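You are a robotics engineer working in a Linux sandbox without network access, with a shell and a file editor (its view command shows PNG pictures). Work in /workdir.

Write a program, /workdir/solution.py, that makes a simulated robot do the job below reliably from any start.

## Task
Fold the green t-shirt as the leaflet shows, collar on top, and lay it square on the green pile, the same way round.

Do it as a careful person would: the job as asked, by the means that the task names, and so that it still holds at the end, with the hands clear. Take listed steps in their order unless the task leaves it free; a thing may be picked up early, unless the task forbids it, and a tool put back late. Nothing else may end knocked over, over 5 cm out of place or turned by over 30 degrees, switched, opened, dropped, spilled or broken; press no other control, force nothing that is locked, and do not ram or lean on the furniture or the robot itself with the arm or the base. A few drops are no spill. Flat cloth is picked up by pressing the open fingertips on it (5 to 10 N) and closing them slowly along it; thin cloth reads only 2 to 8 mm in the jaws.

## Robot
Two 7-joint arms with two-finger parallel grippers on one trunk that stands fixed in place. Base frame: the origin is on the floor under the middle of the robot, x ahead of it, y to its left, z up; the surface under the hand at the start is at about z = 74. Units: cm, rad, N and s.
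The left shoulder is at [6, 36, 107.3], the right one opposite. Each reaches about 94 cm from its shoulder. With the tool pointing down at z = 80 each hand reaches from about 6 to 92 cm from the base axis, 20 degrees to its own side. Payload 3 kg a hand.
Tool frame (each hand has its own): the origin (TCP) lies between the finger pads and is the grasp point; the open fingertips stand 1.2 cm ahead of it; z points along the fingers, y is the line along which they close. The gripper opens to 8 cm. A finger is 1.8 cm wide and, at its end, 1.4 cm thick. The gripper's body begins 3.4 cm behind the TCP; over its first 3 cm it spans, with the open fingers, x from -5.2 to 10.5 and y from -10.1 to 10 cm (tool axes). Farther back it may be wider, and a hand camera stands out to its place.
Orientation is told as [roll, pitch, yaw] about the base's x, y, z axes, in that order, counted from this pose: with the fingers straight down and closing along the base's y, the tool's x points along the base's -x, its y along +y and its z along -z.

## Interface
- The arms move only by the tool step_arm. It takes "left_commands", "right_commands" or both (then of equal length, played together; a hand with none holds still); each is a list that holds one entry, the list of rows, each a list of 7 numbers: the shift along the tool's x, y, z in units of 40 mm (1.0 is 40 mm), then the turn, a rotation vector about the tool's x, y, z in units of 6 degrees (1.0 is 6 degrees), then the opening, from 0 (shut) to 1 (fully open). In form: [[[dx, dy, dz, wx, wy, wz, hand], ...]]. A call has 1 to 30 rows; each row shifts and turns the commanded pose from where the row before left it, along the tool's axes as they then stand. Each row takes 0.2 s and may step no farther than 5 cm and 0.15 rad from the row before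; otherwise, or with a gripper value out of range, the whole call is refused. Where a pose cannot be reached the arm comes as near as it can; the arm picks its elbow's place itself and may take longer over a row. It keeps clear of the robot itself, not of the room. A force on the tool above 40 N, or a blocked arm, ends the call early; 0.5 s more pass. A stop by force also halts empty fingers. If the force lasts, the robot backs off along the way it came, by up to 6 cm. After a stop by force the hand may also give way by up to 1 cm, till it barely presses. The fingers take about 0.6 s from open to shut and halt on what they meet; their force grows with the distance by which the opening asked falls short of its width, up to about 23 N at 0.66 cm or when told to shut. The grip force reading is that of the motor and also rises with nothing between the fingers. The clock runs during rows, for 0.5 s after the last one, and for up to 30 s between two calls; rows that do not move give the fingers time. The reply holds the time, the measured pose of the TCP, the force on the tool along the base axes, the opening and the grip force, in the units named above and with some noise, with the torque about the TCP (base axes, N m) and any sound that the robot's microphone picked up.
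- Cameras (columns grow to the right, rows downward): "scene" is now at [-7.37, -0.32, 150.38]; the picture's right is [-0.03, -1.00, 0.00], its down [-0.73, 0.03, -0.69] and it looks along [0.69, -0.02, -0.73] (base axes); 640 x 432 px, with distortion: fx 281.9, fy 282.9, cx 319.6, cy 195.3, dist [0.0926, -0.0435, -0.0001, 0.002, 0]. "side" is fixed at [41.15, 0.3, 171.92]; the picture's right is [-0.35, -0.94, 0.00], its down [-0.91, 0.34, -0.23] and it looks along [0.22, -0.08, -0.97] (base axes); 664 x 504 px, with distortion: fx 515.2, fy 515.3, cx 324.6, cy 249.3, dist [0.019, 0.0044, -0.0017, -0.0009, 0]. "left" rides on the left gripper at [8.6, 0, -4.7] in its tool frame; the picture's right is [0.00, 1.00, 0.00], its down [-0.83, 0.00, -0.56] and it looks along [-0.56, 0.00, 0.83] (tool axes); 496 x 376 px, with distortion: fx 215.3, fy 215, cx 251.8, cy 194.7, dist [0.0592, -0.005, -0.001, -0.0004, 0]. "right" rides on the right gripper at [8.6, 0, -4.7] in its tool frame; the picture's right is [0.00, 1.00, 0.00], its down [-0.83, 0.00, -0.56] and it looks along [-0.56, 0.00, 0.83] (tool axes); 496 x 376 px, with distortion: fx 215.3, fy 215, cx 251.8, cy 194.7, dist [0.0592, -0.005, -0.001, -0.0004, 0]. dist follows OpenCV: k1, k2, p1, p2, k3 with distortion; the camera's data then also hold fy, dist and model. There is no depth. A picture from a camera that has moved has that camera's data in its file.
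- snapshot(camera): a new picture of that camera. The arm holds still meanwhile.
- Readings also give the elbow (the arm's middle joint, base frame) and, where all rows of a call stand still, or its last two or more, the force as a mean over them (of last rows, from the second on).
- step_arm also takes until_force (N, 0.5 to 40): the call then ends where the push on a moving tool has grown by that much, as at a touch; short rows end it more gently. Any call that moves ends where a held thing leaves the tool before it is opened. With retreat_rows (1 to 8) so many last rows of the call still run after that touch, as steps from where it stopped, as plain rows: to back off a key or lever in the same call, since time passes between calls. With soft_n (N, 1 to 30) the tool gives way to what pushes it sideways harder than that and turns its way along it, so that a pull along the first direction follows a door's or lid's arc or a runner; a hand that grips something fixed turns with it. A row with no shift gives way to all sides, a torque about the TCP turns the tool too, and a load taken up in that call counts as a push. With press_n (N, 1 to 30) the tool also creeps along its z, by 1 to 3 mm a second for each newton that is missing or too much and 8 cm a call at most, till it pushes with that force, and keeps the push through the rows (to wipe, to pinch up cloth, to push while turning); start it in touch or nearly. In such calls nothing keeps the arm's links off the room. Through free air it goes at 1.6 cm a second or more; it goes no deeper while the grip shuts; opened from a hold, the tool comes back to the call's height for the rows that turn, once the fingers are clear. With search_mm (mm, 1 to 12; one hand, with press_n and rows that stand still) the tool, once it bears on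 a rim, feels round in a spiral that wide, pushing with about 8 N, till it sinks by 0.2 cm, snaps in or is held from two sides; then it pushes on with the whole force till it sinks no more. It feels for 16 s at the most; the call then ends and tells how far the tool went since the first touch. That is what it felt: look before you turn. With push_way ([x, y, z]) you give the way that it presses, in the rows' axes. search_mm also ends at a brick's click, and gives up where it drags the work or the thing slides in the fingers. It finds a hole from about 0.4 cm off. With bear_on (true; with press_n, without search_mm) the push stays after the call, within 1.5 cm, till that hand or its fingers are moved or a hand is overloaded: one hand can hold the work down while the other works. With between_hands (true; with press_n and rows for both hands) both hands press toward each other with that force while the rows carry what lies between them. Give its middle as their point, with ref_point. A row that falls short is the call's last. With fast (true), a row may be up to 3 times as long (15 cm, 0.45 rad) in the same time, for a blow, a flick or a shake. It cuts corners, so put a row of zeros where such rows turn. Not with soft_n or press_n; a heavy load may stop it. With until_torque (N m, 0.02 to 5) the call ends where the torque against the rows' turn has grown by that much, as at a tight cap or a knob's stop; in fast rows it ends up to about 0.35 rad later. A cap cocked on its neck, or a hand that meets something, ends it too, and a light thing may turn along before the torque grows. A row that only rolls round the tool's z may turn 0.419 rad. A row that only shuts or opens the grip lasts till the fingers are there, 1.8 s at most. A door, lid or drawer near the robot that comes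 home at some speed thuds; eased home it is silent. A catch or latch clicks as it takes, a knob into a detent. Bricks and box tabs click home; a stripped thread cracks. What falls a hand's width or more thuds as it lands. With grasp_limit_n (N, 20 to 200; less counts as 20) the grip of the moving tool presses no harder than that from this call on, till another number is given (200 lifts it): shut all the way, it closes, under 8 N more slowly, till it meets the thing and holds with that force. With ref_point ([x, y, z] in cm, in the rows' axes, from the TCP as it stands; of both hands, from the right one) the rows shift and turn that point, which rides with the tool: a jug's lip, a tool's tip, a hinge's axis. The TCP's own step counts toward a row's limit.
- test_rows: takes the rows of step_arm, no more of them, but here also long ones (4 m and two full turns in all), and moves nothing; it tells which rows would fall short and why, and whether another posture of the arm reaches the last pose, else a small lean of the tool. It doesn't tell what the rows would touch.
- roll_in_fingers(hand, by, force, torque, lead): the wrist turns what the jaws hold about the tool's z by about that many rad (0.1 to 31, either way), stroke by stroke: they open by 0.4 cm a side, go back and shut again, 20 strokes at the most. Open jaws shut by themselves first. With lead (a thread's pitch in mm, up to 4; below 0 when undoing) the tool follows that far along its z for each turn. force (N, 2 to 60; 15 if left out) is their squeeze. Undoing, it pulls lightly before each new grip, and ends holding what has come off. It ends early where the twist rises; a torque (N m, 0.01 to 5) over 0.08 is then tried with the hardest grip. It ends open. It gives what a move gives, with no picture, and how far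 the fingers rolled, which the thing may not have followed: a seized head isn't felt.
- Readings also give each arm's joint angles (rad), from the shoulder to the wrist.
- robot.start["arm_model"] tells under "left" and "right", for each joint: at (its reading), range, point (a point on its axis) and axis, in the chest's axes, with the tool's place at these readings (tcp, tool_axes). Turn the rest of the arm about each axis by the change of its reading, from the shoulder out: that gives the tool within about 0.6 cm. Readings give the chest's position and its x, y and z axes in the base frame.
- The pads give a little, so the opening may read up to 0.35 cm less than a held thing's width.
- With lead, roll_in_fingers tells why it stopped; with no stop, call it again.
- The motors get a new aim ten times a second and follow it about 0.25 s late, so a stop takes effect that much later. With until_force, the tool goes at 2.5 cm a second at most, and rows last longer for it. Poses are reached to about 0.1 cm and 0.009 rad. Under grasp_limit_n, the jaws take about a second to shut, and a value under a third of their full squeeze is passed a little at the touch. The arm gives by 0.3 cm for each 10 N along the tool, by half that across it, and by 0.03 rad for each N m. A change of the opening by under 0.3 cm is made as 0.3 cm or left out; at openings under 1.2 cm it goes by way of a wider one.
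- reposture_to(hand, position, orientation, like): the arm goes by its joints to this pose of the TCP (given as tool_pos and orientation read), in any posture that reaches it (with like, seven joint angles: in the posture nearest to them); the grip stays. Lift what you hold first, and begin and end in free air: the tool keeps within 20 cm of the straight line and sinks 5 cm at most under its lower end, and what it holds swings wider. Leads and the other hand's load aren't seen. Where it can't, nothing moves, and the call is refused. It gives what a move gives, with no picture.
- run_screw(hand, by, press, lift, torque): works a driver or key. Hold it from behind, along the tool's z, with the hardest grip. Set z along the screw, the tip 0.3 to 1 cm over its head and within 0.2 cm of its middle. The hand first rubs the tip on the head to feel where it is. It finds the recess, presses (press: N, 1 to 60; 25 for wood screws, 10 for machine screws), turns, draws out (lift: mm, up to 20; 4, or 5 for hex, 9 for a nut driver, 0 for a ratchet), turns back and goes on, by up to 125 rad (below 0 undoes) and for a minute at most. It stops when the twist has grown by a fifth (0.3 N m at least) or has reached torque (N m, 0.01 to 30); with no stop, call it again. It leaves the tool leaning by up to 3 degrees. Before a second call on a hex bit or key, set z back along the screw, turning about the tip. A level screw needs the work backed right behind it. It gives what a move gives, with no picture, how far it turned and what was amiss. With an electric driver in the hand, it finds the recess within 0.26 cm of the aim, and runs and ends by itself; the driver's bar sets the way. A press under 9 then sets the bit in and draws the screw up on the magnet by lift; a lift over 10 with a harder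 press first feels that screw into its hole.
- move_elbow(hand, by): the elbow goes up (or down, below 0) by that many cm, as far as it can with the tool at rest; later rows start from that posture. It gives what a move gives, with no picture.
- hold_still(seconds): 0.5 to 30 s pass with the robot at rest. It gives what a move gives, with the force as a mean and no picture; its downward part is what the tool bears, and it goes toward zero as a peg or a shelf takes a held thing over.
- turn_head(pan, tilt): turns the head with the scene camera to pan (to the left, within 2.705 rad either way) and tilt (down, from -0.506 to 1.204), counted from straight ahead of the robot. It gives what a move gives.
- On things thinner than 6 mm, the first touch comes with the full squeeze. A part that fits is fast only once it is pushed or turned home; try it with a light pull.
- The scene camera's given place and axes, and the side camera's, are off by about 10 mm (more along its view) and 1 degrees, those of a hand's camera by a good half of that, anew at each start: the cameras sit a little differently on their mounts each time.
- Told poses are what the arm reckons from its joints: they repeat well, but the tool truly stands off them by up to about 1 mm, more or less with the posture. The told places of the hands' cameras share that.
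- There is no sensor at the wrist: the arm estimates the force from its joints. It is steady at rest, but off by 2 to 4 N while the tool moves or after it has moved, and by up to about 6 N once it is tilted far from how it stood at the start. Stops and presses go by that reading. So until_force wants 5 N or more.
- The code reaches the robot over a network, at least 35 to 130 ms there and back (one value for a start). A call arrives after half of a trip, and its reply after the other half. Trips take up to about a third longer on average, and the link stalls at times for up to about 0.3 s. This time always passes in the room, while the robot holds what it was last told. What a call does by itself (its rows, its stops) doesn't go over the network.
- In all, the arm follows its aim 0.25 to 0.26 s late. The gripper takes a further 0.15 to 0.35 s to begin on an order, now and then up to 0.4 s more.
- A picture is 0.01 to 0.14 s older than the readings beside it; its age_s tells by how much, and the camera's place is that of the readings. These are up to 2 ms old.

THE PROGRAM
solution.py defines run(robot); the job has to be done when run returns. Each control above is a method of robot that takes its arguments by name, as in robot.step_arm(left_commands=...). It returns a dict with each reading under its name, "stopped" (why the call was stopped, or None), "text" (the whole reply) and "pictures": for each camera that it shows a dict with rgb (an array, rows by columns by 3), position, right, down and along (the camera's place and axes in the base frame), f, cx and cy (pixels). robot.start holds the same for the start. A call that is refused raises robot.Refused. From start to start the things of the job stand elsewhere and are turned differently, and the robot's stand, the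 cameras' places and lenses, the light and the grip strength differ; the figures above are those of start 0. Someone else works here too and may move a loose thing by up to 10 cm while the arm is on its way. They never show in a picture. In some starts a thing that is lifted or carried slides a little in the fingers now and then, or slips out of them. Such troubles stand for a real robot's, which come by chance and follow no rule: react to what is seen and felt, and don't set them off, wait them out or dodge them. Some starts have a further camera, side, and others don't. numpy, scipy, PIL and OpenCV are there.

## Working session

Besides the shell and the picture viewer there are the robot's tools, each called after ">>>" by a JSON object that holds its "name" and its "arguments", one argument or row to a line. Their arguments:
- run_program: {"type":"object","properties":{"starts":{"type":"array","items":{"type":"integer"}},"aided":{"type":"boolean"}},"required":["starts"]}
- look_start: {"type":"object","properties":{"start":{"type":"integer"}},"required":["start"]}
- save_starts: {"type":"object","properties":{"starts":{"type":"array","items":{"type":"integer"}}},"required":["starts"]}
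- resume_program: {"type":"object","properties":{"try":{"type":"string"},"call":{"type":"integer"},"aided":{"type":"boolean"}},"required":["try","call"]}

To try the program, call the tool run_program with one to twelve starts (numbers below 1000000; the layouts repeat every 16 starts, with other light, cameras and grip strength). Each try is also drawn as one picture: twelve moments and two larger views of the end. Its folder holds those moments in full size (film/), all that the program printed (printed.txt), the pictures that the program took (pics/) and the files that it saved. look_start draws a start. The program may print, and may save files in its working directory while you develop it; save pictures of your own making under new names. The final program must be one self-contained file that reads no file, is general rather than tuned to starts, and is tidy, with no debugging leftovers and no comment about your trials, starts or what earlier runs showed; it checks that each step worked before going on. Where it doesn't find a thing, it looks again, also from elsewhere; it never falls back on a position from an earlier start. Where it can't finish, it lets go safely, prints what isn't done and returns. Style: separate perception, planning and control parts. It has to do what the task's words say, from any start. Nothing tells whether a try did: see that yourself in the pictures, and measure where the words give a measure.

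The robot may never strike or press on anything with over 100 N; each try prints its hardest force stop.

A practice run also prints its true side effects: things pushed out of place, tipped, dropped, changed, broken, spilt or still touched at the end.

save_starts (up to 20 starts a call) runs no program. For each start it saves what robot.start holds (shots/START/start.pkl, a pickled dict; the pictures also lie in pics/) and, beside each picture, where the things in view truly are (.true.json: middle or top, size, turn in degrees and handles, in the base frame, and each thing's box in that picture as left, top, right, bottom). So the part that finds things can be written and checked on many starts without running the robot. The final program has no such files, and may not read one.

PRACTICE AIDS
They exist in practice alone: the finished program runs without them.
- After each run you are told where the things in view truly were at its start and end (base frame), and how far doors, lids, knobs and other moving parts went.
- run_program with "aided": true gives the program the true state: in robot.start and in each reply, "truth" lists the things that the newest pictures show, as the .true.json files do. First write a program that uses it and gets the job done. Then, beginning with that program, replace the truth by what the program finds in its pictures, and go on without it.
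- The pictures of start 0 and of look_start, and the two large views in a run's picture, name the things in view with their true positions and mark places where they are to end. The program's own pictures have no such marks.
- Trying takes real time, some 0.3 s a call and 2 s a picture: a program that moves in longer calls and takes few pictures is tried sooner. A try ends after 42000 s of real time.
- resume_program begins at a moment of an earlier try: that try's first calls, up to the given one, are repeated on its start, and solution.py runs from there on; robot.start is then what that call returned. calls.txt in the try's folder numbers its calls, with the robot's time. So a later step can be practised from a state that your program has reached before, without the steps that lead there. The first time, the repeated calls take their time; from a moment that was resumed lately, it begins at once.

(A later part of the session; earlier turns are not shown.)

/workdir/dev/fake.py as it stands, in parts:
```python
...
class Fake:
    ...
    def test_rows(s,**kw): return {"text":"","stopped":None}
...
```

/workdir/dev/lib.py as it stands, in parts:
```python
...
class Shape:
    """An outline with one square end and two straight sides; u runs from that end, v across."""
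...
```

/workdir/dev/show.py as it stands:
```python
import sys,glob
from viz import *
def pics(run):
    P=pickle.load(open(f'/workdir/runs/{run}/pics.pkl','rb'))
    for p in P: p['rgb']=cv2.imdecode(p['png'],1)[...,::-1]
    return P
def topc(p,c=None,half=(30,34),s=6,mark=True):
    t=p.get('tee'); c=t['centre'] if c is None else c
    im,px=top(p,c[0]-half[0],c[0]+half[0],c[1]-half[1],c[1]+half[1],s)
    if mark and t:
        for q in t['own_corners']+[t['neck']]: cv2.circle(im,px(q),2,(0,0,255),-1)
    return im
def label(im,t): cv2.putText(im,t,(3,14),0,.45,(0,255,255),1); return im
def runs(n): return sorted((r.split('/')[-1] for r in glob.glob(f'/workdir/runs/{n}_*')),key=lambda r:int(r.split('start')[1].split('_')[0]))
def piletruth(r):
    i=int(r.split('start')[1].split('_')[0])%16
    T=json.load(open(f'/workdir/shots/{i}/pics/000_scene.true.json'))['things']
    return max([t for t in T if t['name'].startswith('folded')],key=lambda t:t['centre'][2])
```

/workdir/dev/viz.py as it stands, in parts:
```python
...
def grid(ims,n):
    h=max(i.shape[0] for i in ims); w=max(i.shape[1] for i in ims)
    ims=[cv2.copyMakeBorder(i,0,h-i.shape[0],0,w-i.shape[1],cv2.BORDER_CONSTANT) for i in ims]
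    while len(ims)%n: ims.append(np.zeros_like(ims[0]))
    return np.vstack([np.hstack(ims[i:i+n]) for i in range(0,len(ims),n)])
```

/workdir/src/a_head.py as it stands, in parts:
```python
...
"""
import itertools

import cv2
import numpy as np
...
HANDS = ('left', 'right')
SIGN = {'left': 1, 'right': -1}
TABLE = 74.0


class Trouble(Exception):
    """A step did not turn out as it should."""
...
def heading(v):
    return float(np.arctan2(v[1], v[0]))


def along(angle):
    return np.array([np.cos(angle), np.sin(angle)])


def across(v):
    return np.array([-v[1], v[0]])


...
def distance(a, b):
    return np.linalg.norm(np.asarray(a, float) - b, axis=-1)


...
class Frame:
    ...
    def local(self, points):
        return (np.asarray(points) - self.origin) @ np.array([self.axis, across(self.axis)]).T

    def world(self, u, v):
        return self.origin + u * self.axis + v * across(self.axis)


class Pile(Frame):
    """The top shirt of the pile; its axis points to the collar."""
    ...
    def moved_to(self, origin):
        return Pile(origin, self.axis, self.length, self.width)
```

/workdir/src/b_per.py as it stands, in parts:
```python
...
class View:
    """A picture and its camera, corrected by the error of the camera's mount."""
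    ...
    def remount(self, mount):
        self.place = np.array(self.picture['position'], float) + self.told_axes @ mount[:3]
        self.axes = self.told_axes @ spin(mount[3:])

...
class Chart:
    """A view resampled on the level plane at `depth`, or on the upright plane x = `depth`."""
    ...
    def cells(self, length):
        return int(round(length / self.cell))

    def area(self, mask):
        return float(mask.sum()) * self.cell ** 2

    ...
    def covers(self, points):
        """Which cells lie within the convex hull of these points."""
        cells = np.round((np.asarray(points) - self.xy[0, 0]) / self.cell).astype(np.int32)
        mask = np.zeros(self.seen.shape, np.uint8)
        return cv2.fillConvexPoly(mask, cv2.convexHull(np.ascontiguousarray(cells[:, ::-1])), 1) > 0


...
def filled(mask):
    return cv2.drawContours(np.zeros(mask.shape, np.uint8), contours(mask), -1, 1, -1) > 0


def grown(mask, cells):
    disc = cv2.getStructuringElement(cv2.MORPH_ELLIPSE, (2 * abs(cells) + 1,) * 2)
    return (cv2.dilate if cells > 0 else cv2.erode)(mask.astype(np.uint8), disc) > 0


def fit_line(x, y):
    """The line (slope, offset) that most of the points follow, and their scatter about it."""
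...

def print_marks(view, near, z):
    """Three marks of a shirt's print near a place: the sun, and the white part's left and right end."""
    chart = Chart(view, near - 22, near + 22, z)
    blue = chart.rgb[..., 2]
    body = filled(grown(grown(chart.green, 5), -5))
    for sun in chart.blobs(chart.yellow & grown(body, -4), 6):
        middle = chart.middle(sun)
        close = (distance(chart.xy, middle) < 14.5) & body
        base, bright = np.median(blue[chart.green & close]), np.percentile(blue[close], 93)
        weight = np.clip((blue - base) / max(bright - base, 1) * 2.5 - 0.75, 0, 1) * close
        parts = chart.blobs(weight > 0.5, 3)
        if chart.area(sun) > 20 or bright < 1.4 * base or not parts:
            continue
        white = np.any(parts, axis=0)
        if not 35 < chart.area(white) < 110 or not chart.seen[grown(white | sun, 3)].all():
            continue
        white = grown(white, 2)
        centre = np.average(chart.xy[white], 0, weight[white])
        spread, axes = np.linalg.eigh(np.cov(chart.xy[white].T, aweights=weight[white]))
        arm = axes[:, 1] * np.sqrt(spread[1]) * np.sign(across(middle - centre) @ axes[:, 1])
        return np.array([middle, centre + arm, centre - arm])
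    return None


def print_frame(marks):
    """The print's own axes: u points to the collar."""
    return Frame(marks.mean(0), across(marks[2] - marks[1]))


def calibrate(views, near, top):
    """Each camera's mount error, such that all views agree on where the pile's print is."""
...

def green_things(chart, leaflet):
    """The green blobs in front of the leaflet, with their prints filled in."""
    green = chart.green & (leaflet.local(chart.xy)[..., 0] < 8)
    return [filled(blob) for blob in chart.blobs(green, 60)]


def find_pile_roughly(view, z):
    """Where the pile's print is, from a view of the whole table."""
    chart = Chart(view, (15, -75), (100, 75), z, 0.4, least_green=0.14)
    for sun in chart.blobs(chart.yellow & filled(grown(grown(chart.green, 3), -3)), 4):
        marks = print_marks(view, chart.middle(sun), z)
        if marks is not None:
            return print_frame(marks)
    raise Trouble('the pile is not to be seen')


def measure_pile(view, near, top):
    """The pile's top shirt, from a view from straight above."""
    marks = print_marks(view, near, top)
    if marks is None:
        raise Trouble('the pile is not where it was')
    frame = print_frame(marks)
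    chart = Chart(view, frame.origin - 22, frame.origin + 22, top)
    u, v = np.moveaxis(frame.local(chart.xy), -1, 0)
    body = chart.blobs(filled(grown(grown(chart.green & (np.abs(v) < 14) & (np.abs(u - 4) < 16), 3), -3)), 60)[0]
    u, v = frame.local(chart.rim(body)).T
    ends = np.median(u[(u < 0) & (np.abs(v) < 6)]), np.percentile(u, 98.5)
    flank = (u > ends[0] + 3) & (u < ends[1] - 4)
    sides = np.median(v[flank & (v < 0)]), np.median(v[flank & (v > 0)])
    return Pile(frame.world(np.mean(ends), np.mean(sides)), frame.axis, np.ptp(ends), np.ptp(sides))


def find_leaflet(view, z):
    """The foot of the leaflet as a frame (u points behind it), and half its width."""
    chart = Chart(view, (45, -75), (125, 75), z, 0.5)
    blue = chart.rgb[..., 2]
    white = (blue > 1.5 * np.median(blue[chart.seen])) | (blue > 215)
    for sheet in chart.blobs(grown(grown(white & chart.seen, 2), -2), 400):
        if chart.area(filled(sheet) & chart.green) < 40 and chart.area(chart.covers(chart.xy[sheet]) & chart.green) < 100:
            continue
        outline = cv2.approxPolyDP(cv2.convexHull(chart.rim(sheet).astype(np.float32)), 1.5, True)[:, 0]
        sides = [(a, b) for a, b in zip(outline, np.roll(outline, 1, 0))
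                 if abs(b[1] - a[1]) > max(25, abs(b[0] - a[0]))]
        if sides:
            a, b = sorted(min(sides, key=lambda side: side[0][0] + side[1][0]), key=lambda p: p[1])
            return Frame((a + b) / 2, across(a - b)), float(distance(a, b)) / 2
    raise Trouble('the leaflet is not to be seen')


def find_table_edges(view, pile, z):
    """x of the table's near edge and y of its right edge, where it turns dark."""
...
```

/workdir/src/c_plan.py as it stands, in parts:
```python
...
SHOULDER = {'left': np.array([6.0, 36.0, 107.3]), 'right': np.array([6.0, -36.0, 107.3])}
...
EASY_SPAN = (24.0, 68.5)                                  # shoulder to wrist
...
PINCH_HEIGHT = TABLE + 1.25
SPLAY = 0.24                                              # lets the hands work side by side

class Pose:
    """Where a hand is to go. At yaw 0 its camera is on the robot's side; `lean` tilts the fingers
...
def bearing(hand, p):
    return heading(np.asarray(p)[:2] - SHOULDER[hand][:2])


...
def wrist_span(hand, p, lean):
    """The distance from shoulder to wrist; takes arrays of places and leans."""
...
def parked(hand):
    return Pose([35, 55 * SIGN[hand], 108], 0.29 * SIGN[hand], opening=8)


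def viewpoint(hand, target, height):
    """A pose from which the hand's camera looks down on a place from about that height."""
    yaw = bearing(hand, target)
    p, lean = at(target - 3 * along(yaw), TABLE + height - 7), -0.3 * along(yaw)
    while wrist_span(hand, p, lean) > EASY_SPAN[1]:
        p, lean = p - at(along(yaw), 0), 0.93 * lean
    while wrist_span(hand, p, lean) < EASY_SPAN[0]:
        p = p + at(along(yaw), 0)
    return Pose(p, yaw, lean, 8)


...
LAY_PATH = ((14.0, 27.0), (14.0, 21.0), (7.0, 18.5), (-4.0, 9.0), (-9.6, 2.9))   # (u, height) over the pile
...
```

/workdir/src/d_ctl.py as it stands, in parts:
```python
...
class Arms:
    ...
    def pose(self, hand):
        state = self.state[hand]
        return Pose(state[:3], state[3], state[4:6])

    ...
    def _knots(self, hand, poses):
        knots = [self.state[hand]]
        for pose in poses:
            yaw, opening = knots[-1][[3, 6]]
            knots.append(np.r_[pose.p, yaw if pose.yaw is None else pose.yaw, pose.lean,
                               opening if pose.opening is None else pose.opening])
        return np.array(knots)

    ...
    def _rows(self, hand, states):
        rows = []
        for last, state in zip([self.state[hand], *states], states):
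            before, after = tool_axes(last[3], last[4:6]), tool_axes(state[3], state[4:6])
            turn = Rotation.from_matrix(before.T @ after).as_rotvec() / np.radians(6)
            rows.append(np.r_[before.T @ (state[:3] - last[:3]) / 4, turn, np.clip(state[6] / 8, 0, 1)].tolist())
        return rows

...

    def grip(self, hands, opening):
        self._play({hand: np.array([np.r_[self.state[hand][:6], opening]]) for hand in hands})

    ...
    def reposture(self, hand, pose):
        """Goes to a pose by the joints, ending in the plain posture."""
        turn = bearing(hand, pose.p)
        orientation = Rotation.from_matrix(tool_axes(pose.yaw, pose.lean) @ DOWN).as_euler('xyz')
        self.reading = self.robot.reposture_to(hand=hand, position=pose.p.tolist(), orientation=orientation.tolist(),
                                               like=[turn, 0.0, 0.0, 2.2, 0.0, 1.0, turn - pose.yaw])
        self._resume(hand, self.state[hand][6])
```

```bash
cd /workdir/src; python3 - <<'E'
s=open('a_head.py').read()
s=s.replace("import itertools\n","import itertools\nimport time\n")
s=s.replace("TABLE = 74.0\n","""TABLE = 74.0
SHIRT_LENGTH, SHIRT_WIDTH = 42.6, 32.0
SLEEVE = (34.0, 24.5)   # its tip's distance from the hem and from the middle line
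""")
open('a_head.py','w').write(s)

s=open('b_per.py').read()
a=s.index('def green_things'); b=s.index('def find_pile_roughly')
s=s[:a]+s[b:]
a=s.index('def measure_pile'); b=s.index('def find_leaflet')
s=s[:a]+'''def measure_pile(view, near, top):
    """The pile's top shirt, from a view from above."""
    marks = print_marks(view, near, top)
    if marks is None:
        raise Trouble('the pile is not where it was')
    frame = print_frame(marks)
    chart = Chart(view, frame.origin - 22, frame.origin + 22, top - 1)
    u, v = np.moveaxis(frame.local(chart.xy), -1, 0)
    body = filled(grown(grown(chart.green & (np.abs(v) < 14) & (np.abs(u - 4) < 16), 3), -3))
    shape = Shape(chart.rim(chart.blobs(body, 0)[0]), frame.world(-6, 0), frame.axis, (2.5, 18))
    return Pile(shape.world(shape.length / 2, 0), shape.axis, shape.length, shape.width)


def measure_stack(view, pile, top):
    """The outline of the pile with the shirt on it, and whether the shirt's print shows."""
    chart = Chart(view, pile.origin - 26, pile.origin + 26, top + 1)
    blobs = chart.blobs(filled(grown(grown(chart.green, 3), -3)), 150)
    if not blobs:
        raise Trouble('the pile is not where it was')
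    return chart.rim(blobs[0]), print_marks(view, pile.origin, top + 2) is not None


'''+s[b:]
s=s.replace('''        if chart.area(filled(sheet) & chart.green) < 40 and chart.area(chart.covers(chart.xy[sheet]) & chart.green) < 100:
''','''        if chart.area(chart.covers(chart.xy[sheet]) & chart.green) < 60:
''')
a=s.index('def print_marks')
s=s[:a]+'''class Shape(Frame):
    """An outline with one square end and two sides that are straight for a stretch of u.
    u runs from that end, v from the middle between the sides; the given frame is a first guess."""

    def __init__(self, points, origin, axis, straight):
        super().__init__(origin, axis)
        u, v = self.local(points).T
        self.origin = self.world(u.min() + 1, np.median(v[u < u.min() + straight[1]]))
        for _ in range(4):
            u, v = self.local(points).T
            body = (u > straight[0]) & (u < straight[1])
            (left, left_scatter), (right, right_scatter) = (fit_line(u[body & (v * s > 0)], v[body & (v * s > 0)])
                                                            for s in (1, -1))
            self.width = float(np.polyval(left - right, np.mean(straight)))
            end = (u < 7) & (np.abs(v) < self.width / 2 - 2.5)
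            (self.skew, start), end_scatter = fit_line(v[end], u[end])
            self.scatter = max(left_scatter, right_scatter, end_scatter)
            slope, offset = (left + right) / 2
            self.origin, self.axis = self.world(start, offset), along(heading(self.axis) + np.arctan(slope))
        self.u, self.v = self.local(points).T
        self.length = float(self.u[np.abs(self.v) < 8].max(initial=0))

    def _share(self, values, percent):
        if not len(values):
            raise Trouble('a corner of the shirt is not to be seen')
        return float(np.percentile(values, percent))

    def side(self, s, u):
        """v of the outline at u, on the side whose sign is s."""
        return s * self._share(s * self.v[(np.abs(self.u - u) < 0.9) & (self.v * s > 0)], 80)

    def foot(self, v):
        """u of the square end at v."""
        return self._share(self.u[(np.abs(self.v - v) < 0.9) & (self.u < 12)], 20)

    def corner(self, s, from_end, from_side):
        """(u, v) of a point just inside a corner of the square end."""
        v = self.side(s, self.foot(s * (self.width / 2 - 3)) + 2) - s * from_side
        return self.foot(v - s * max(0, 2 - from_side)) + from_end, v

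    def outermost(self, s, start):
        """(u, v) of the outline's widest bulge on side s, beyond u = start."""
        reach = np.where(self.u > start, self.v * s, -99)
        best = reach > reach.max() - 1.2
        return float(np.median(self.u[best])), s * float(np.median(reach[best]))


class Cloth:
    """The loose shirt as a view shows it on the table, with the pile left out."""

    def __init__(self, view, low, high, pile, z=TABLE + 0.6):
        self.chart = chart = Chart(view, low, high, z)
        apart = ~grown(chart.covers(pile.corners()), chart.cells(1.5))
        blobs = chart.blobs(grown(grown(chart.green, 2), -2) & apart, 100)
        if not blobs:
            raise Trouble('the shirt is not to be seen')
        self.mask = filled(blobs[0])
        self.rim, self.area = chart.rim(self.mask), chart.area(self.mask)
        self.shows_print = chart.area(grown(self.mask & ~blobs[0], -1)) > 12

    def _depth(self):
        return cv2.distanceTransform(self.mask.astype(np.uint8), cv2.DIST_L2, 5) * self.chart.cell

    def middle(self):
        depth = self._depth()
        return self.chart.middle(depth > 0.85 * depth.max())

    def tip(self, way):
        """A place to pinch just inside the part that lies farthest along `way`."""
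        points = self.chart.xy[self._depth() > 1.1]
        return points[np.argmax(points @ way)]

    def shape(self, guess, straight):
        return Shape(self.rim, guess.origin, guess.axis, straight)


def hanging_outline(view, left, right):
    """For a shirt stretched between two hands: whether it hangs as a square with a level hem,
    how deep it hangs, and where its lowest part is (0 at the right hand, 1 at the left)."""
    chart = Chart(view, (right[1], TABLE + 3), (left[1], left[2] - 3), (left[0] + right[0]) / 2, 0.4, True, 0.13)
    held = [blob for blob in chart.blobs(grown(grown(chart.green, 1), -1), 100) if blob[:, -8:].any()]
    if not held:
        return False, 0.0, 0.5
    drops = np.where(held[0], left[2] - chart.xy[..., 1], 0).max(1)
    deepest = np.percentile(drops, 95)
    level = (drops > deepest - 5).sum() * chart.cell
    square = deepest > 0.65 * SHIRT_LENGTH and level > 0.78 * SHIRT_WIDTH
    return square, float(deepest), float(np.mean(np.flatnonzero(drops >= deepest)) / len(drops))


'''+s[a:]
open('b_per.py','w').write(s)

s=open('c_plan.py').read()
s=s.replace("Pose([35, 55 * SIGN[hand], 108], 0.29 * SIGN[hand], opening=8)","Pose([42, 54 * SIGN[hand], 108], 0.25 * SIGN[hand], opening=8)")
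s=s.replace("while wrist_span(hand, p, lean) < EASY_SPAN[0]:","while wrist_span(hand, p, lean) < EASY_SPAN[0] + 6:")
s+='''def pushes(pile, goal):
    """Straight pushes that take the pile toward a goal, best first: (the side's middle, its inward normal, the shift)."""
    u, v = pile.local(goal)
    ends, sides = (pile.axis, u, v, pile.length), (across(pile.axis), v, u, pile.width)
    if abs(u) < PUSH_CONE * abs(v) + 1.5:
        order = [sides]
    elif abs(v) < PUSH_CONE * abs(u) + 1.5:
        order = [ends]
    else:
        order = [ends, sides] if u > 0 else [sides, ends]
    for axis, ahead, _, size in order:
        way = axis * np.sign(ahead)
        aside = np.clip((goal - pile.origin) @ across(way), -PUSH_CONE * abs(ahead), PUSH_CONE * abs(ahead))
        yield pile.origin - way * (size / 2 + 0.4), way, way * abs(ahead) + aside * across(way)


class Room:
    """The free part of the table."""

    def __init__(self, near_edge, right_edge, leaflet, half_width):
        self.near_edge, self.right_edge = near_edge, right_edge
        self.leaflet, self.half_width = leaflet, half_width

    def far_limit(self, low, high):
        """x of the leaflet's foot between two values of y; takes arrays."""
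        foot = np.array([self.leaflet.world(0, v) for v in np.linspace(-1, 1, 22) * self.half_width])
        within = (foot[:, 1] > np.asarray(low)[..., None]) & (foot[:, 1] < np.asarray(high)[..., None])
        return np.where(within, foot[:, 0], 120).min(-1)


def beyond(value, limit):
    return np.maximum(value - limit, 0)


def hem_cost(room, hems):
    """How badly it suits to spread the shirt, collar toward the robot, with the middle of its hem at these places."""
    x, y = hems.T
    cost = 5 * beyond(x + 7.6, room.far_limit(y - 19, y + 19)) + 0.3 * beyond(x + 10, room.far_limit(y - 19, y + 19))
    cost += 4 * beyond(room.near_edge + SLEEVE[0] + 2.5, x) + 0.4 * beyond(room.near_edge + SHIRT_LENGTH + 1, x)
    for hand in HANDS:
        def radius(back, aside):
            return distance(hems + [-back, SIGN[hand] * aside], SHOULDER[hand][:2])
        cost += 3 * beyond(28, radius(40, 7)) + 0.2 * beyond(34, radius(40, 7))
        cost += 3 * beyond(radius(SLEEVE[0], -SLEEVE[1]), 78) + 3 * beyond(radius(1, 3), 79.5)
    return cost + 0.3 * beyond(x, 72) + 0.03 * np.abs(y)


def pile_cost(room, pile, top, places):
    """How badly it suits to lay the shirt on the pile at these places."""
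    cost = np.zeros(len(places))
    for hand in HANDS:
        side = SIGN[hand] * across(pile.axis)
        (first, height), last = LAY_PATH[0], LAY_PATH[-1][0]
        p = np.insert(places + first * pile.axis + 7 * side, 2, top + height, axis=1)
        cost += 4 * beyond(wrist_span(hand, p, 0.75 * pile.axis - SPLAY * side), EASY_SPAN[1])
        cost += 3 * beyond(28, distance(places + last * pile.axis + 7 * side, SHOULDER[hand][:2]))
    for corner in pile.corners() - pile.origin:
        x, y = (places + corner).T
        cost += 2 * beyond(room.near_edge - 2, x) + 2 * beyond(room.right_edge - 1, y)
        cost += 2 * beyond(x + 6, room.far_limit(y - 4, y + 4))
    return cost


def overlap(pile, places, hems):
    """How far the pile at each place would reach into the room needed by the shirt at each hem."""
    corners = pile.corners() - pile.origin
    rim = np.concatenate([np.linspace(corners[a], corners[b], 5) for a, b in ((0, 1), (1, 3), (3, 2))])
    depth = np.zeros((len(places), len(hems)))
    for point in rim:
        x, y = np.moveaxis((places + point)[:, None] - hems, -1, 0)
        sleeve = np.minimum(y + SLEEVE[1] + 3, 9.5 - np.abs(x + SLEEVE[0]))
        depth = np.maximum(depth, np.maximum(y + SHIRT_WIDTH / 2 + 4.5, sleeve))
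    return depth


def lay_out(room, pile, top):
    """Where to spread the shirt and where the pile has to be to take it, moving the pile as little as can be."""
    hems = np.array(list(itertools.product(np.arange(54.0, 78), np.arange(-4.0, 15, 2))))
    shifts = np.array(list(itertools.product(np.arange(-14.0, 19, 2), np.arange(-32.0, 27, 2))))
    places = pile.origin + shifts @ np.array([pile.axis, across(pile.axis)])
    short, long = np.sort(np.abs(shifts), axis=1).T
    effort = 4.0 * (long > 0) + 3.0 * (short > PUSH_CONE * long) + 0.15 * distance(shifts, 0)
    cost = hem_cost(room, hems) + (pile_cost(room, pile, top, places) + effort)[:, None] + 4 * overlap(pile, places, hems)
    place, hem = np.unravel_index(np.argmin(cost), cost.shape)
    return hems[hem], places[place]


'''
s=s.replace("SPLAY = 0.24 ","PUSH_CONE = 0.28                                          # the pile follows a push this far off square\nSPLAY = 0.24 ")
open('c_plan.py','w').write(s)

s=open('d_ctl.py').read()
s=s.replace('''        turn = bearing(hand, pose.p)
''','''        out, wrist = -SIGN[hand] * bearing(hand, pose.p), -SIGN[hand] * (bearing(hand, pose.p) - pose.yaw)
''').replace("like=[turn, 0.0, 0.0, 2.2, 0.0, 1.0, turn - pose.yaw]","like=[out, -0.3, 0.0, 2.4, 0.0, 1.1, wrist]")
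s=s.replace('''    def grip(self''','''    def can_follow(self, ways):
        """Whether the arms could pass through these poses from where they are; moves nothing."""
        rows = {}
        for hand, poses in ways.items():
            knots = self._knots(hand, poses)
            rows[hand + '_commands'] = [self._rows(hand, np.vstack([(knots[0] + knots[1]) / 2, knots[1:]]))]
        return 'fall short' not in self.robot.test_rows(**rows)['text']

    def grip(self''')
open('d_ctl.py','w').write(s)
E
cd ../dev; cat > t.py <<'E'
import time,pickle
exec(''.join(open(f'../src/{f}.py').read() for f in('a_head','b_per','c_plan')))
from show import pics,runs,label,grid,piletruth,top
ims=[];seen=set();plans={}
for r in runs('011')+runs('004'):
    P=pics(r); t=piletruth(r); c=np.array(t['centre'][:2]); i=int(r.split('start')[1])
    sv=[p for p in P if p['tag']=='survey'][0]; v=View(sv,'scene')
    f=find_pile_roughly(v,78.2)
    views=[v]+[View(p,p['cam']) for p in P if p['tag'].startswith('cal')]
    try: M=calibrate(views,f.origin,78.2)
    except Trouble: M={'scene':np.zeros(6)}
    v.remount(M['scene']); room=Room(*find_table_edges(v,f.origin,74),*find_leaflet(v,74))
    pl=Pile(c,along(np.radians(t['yaw']+90)),22.3,18.2)
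    H=[p for p in P if p['tag']=='home']; s=''
    if H:
        q=measure_pile(View(H[0],'right',M['right']),f.origin,78.2)
        s=f"pile err {pl.local(q.origin).round(2)} {np.degrees(heading(q.axis))-t['yaw']-90:.1f} size {q.length:.1f} {q.width:.1f}"
    t0=time.time(); hem,place=lay_out(room,pl,78.2); dt=time.time()-t0
    print(r[9:],f'{dt:.2f}','hem',hem,'cost',hem_cost(room,hem[None]).round(1),'shift',pl.local(place).round(),'->',place.round(),pile_cost(room,pl,78.2,place[None]).round(1),'ov',overlap(pl,np.array([c,place]),hem[None]).ravel().round(1),s)
    if i%16 not in seen:
        seen.add(i%16); plans[i%16]=(hem,place,c,heading(pl.axis))
        ch=Chart(v,(5,-70),(100,60),74,0.35); im=np.ascontiguousarray(ch.rgb[::-1,::-1,::-1].astype(np.uint8)); px=lambda p:(int((60-p[1])/.35),int((100-p[0])/.35))
        T=[(0,16),(28,16),(30,22),(36,24.5),(42.6,12)]; T=T+[(u,-w) for u,w in T[::-1]]
        cv2.polylines(im,[np.array([px(hem+[-u,w]) for u,w in T])],True,(0,255,255)); cv2.polylines(im,[np.array([px(q) for q in pl.moved_to(place).corners()[[0,1,3,2]]])],True,(0,0,255))
        ims.append((i%16,label(im,r)))
pickle.dump(plans,open('/tmp/plans.pkl','wb'))
cv2.imwrite('/tmp/a.png',grid([m for _,m in sorted(ims,key=lambda a:a[0])],4))
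E
python3 t.py
```

```text
1 0.03 hem [74. 10.] cost [4.7] shift [-2.  0.] -> [ 65. -20.] [0.] ov [0. 0.] pile err [0.12 0.07] 0.6 size 21.9 17.9
2 0.02 hem [67.  2.] cost [2.5] shift [ -2. -30.] -> [ 44. -34.] [0.] ov [24.6  0. ] pile err [-0.    0.23] -0.3 size 22.0 18.1
3 0.02 hem [73.  8.] cost [12.9] shift [  4. -20.] -> [ 58. -25.] [0.] ov [19.6  0.3] pile err [-0.12  0.07] -0.9 size 21.7 18.1
4 0.02 hem [63.  6.] cost [16.8] shift [  8. -32.] -> [ 45. -35.] [0.1] ov [24.4  0. ] pile err [ 0.01 -0.04] -0.1 size 21.9 18.2
7 0.02 hem [67.  0.] cost [2.6] shift [  0. -26.] -> [ 57. -33.] [0.] ov [24.6  0. ] pile err [-0.12  0.16] 0.2 size 21.6 17.8
10 0.02 hem [73. 10.] cost [2.6] shift [ 0. -8.] -> [ 56. -25.] [0.] ov [6.2 0. ] pile err [-0.02  0.17] 0.1 size 21.8 17.7
11 0.02 hem [59.  0.] cost [2.5] shift [ 16. -24.] -> [ 46. -33.] [0.] ov [26.5  0. ] pile err [0.06 0.29] -0.2 size 21.8 18.2
14 0.03 hem [72. 10.] cost [3.1] shift [ -6. -24.] -> [ 68. -24.] [0.] ov [23.1  0. ] pile err [-0.1  -0.07] 1.2 size 21.7 17.7
21 0.02 hem [61.  0.] cost [1.2] shift [  2. -16.] -> [ 39. -41.] [0.] ov [7.6 0. ] pile err [-0.07 -0.  ] -0.2 size 21.7 17.8
25 0.03 hem [64.  2.] cost [3.8] shift [-0.  8.] -> [ 51. -31.] [0.] ov [0. 0.] pile err [-0.07 -0.02] -0.4 size 21.8 17.9
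29 0.02 hem [55.  0.] cost [4.7] shift [-0.  4.] -> [ 42. -41.] [0.] ov [0. 0.] pile err [ 0.31 -0.15] 1.0 size 22.4 18.0
31 0.03 hem [71.  8.] cost [0.7] shift [-4. 16.] -> [ 55. -27.] [0.] ov [0. 0.] pile err [0.13 0.07] 0.7 size 21.8 17.8
0 0.03 hem [69. 10.] cost [2.6] shift [0. 0.] -> [ 49. -25.] [0.] ov [0. 0.] 
5 0.03 hem [62.  0.] cost [1.2] shift [  2. -16.] -> [ 39. -41.] [0.] ov [8.6 0. ] 
6 0.03 hem [64.  0.] cost [1.6] shift [0. 0.] -> [ 51. -32.] [0.] ov [0. 0.] 
8 0.03 hem [58.  0.] cost [3.6] shift [ 2. -0.] -> [ 45. -36.] [0.] ov [0. 0.] 
9 0.03 hem [66.  2.] cost [3.7] shift [-0.  8.] -> [ 51. -31.] [0.] ov [0. 0.] 
12 0.02 hem [63.  6.] cost [4.3] shift [0. 0.] -> [ 52. -28.] [0.] ov [0. 0.] 
13 0.03 hem [55.  0.] cost [4.7] shift [-0.  4.] -> [ 42. -41.] [0.] ov [0. 0.] 
15 0.03 hem [70.  6.] cost [1.1] shift [-4. 16.] -> [ 55. -27.] [0.] ov [0. 0.] 
16 0.02 hem [69. 10.] cost [2.8] shift [0. 0.] -> [ 49. -25.] [0.] ov [0. 0.] 
21 0.03 hem [62.  0.] cost [1.] shift [  2. -16.] -> [ 39. -41.] [0.] ov [8.6 0. ] 
25 0.02 hem [64.  8.] cost [5.8] shift [-0.  8.] -> [ 51. -31.] [0.] ov [0. 0.] 
29 0.02 hem [54.  0.] cost [5.] shift [-0.  4.] -> [ 42. -41.] [0.] ov [0. 0.] 
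```

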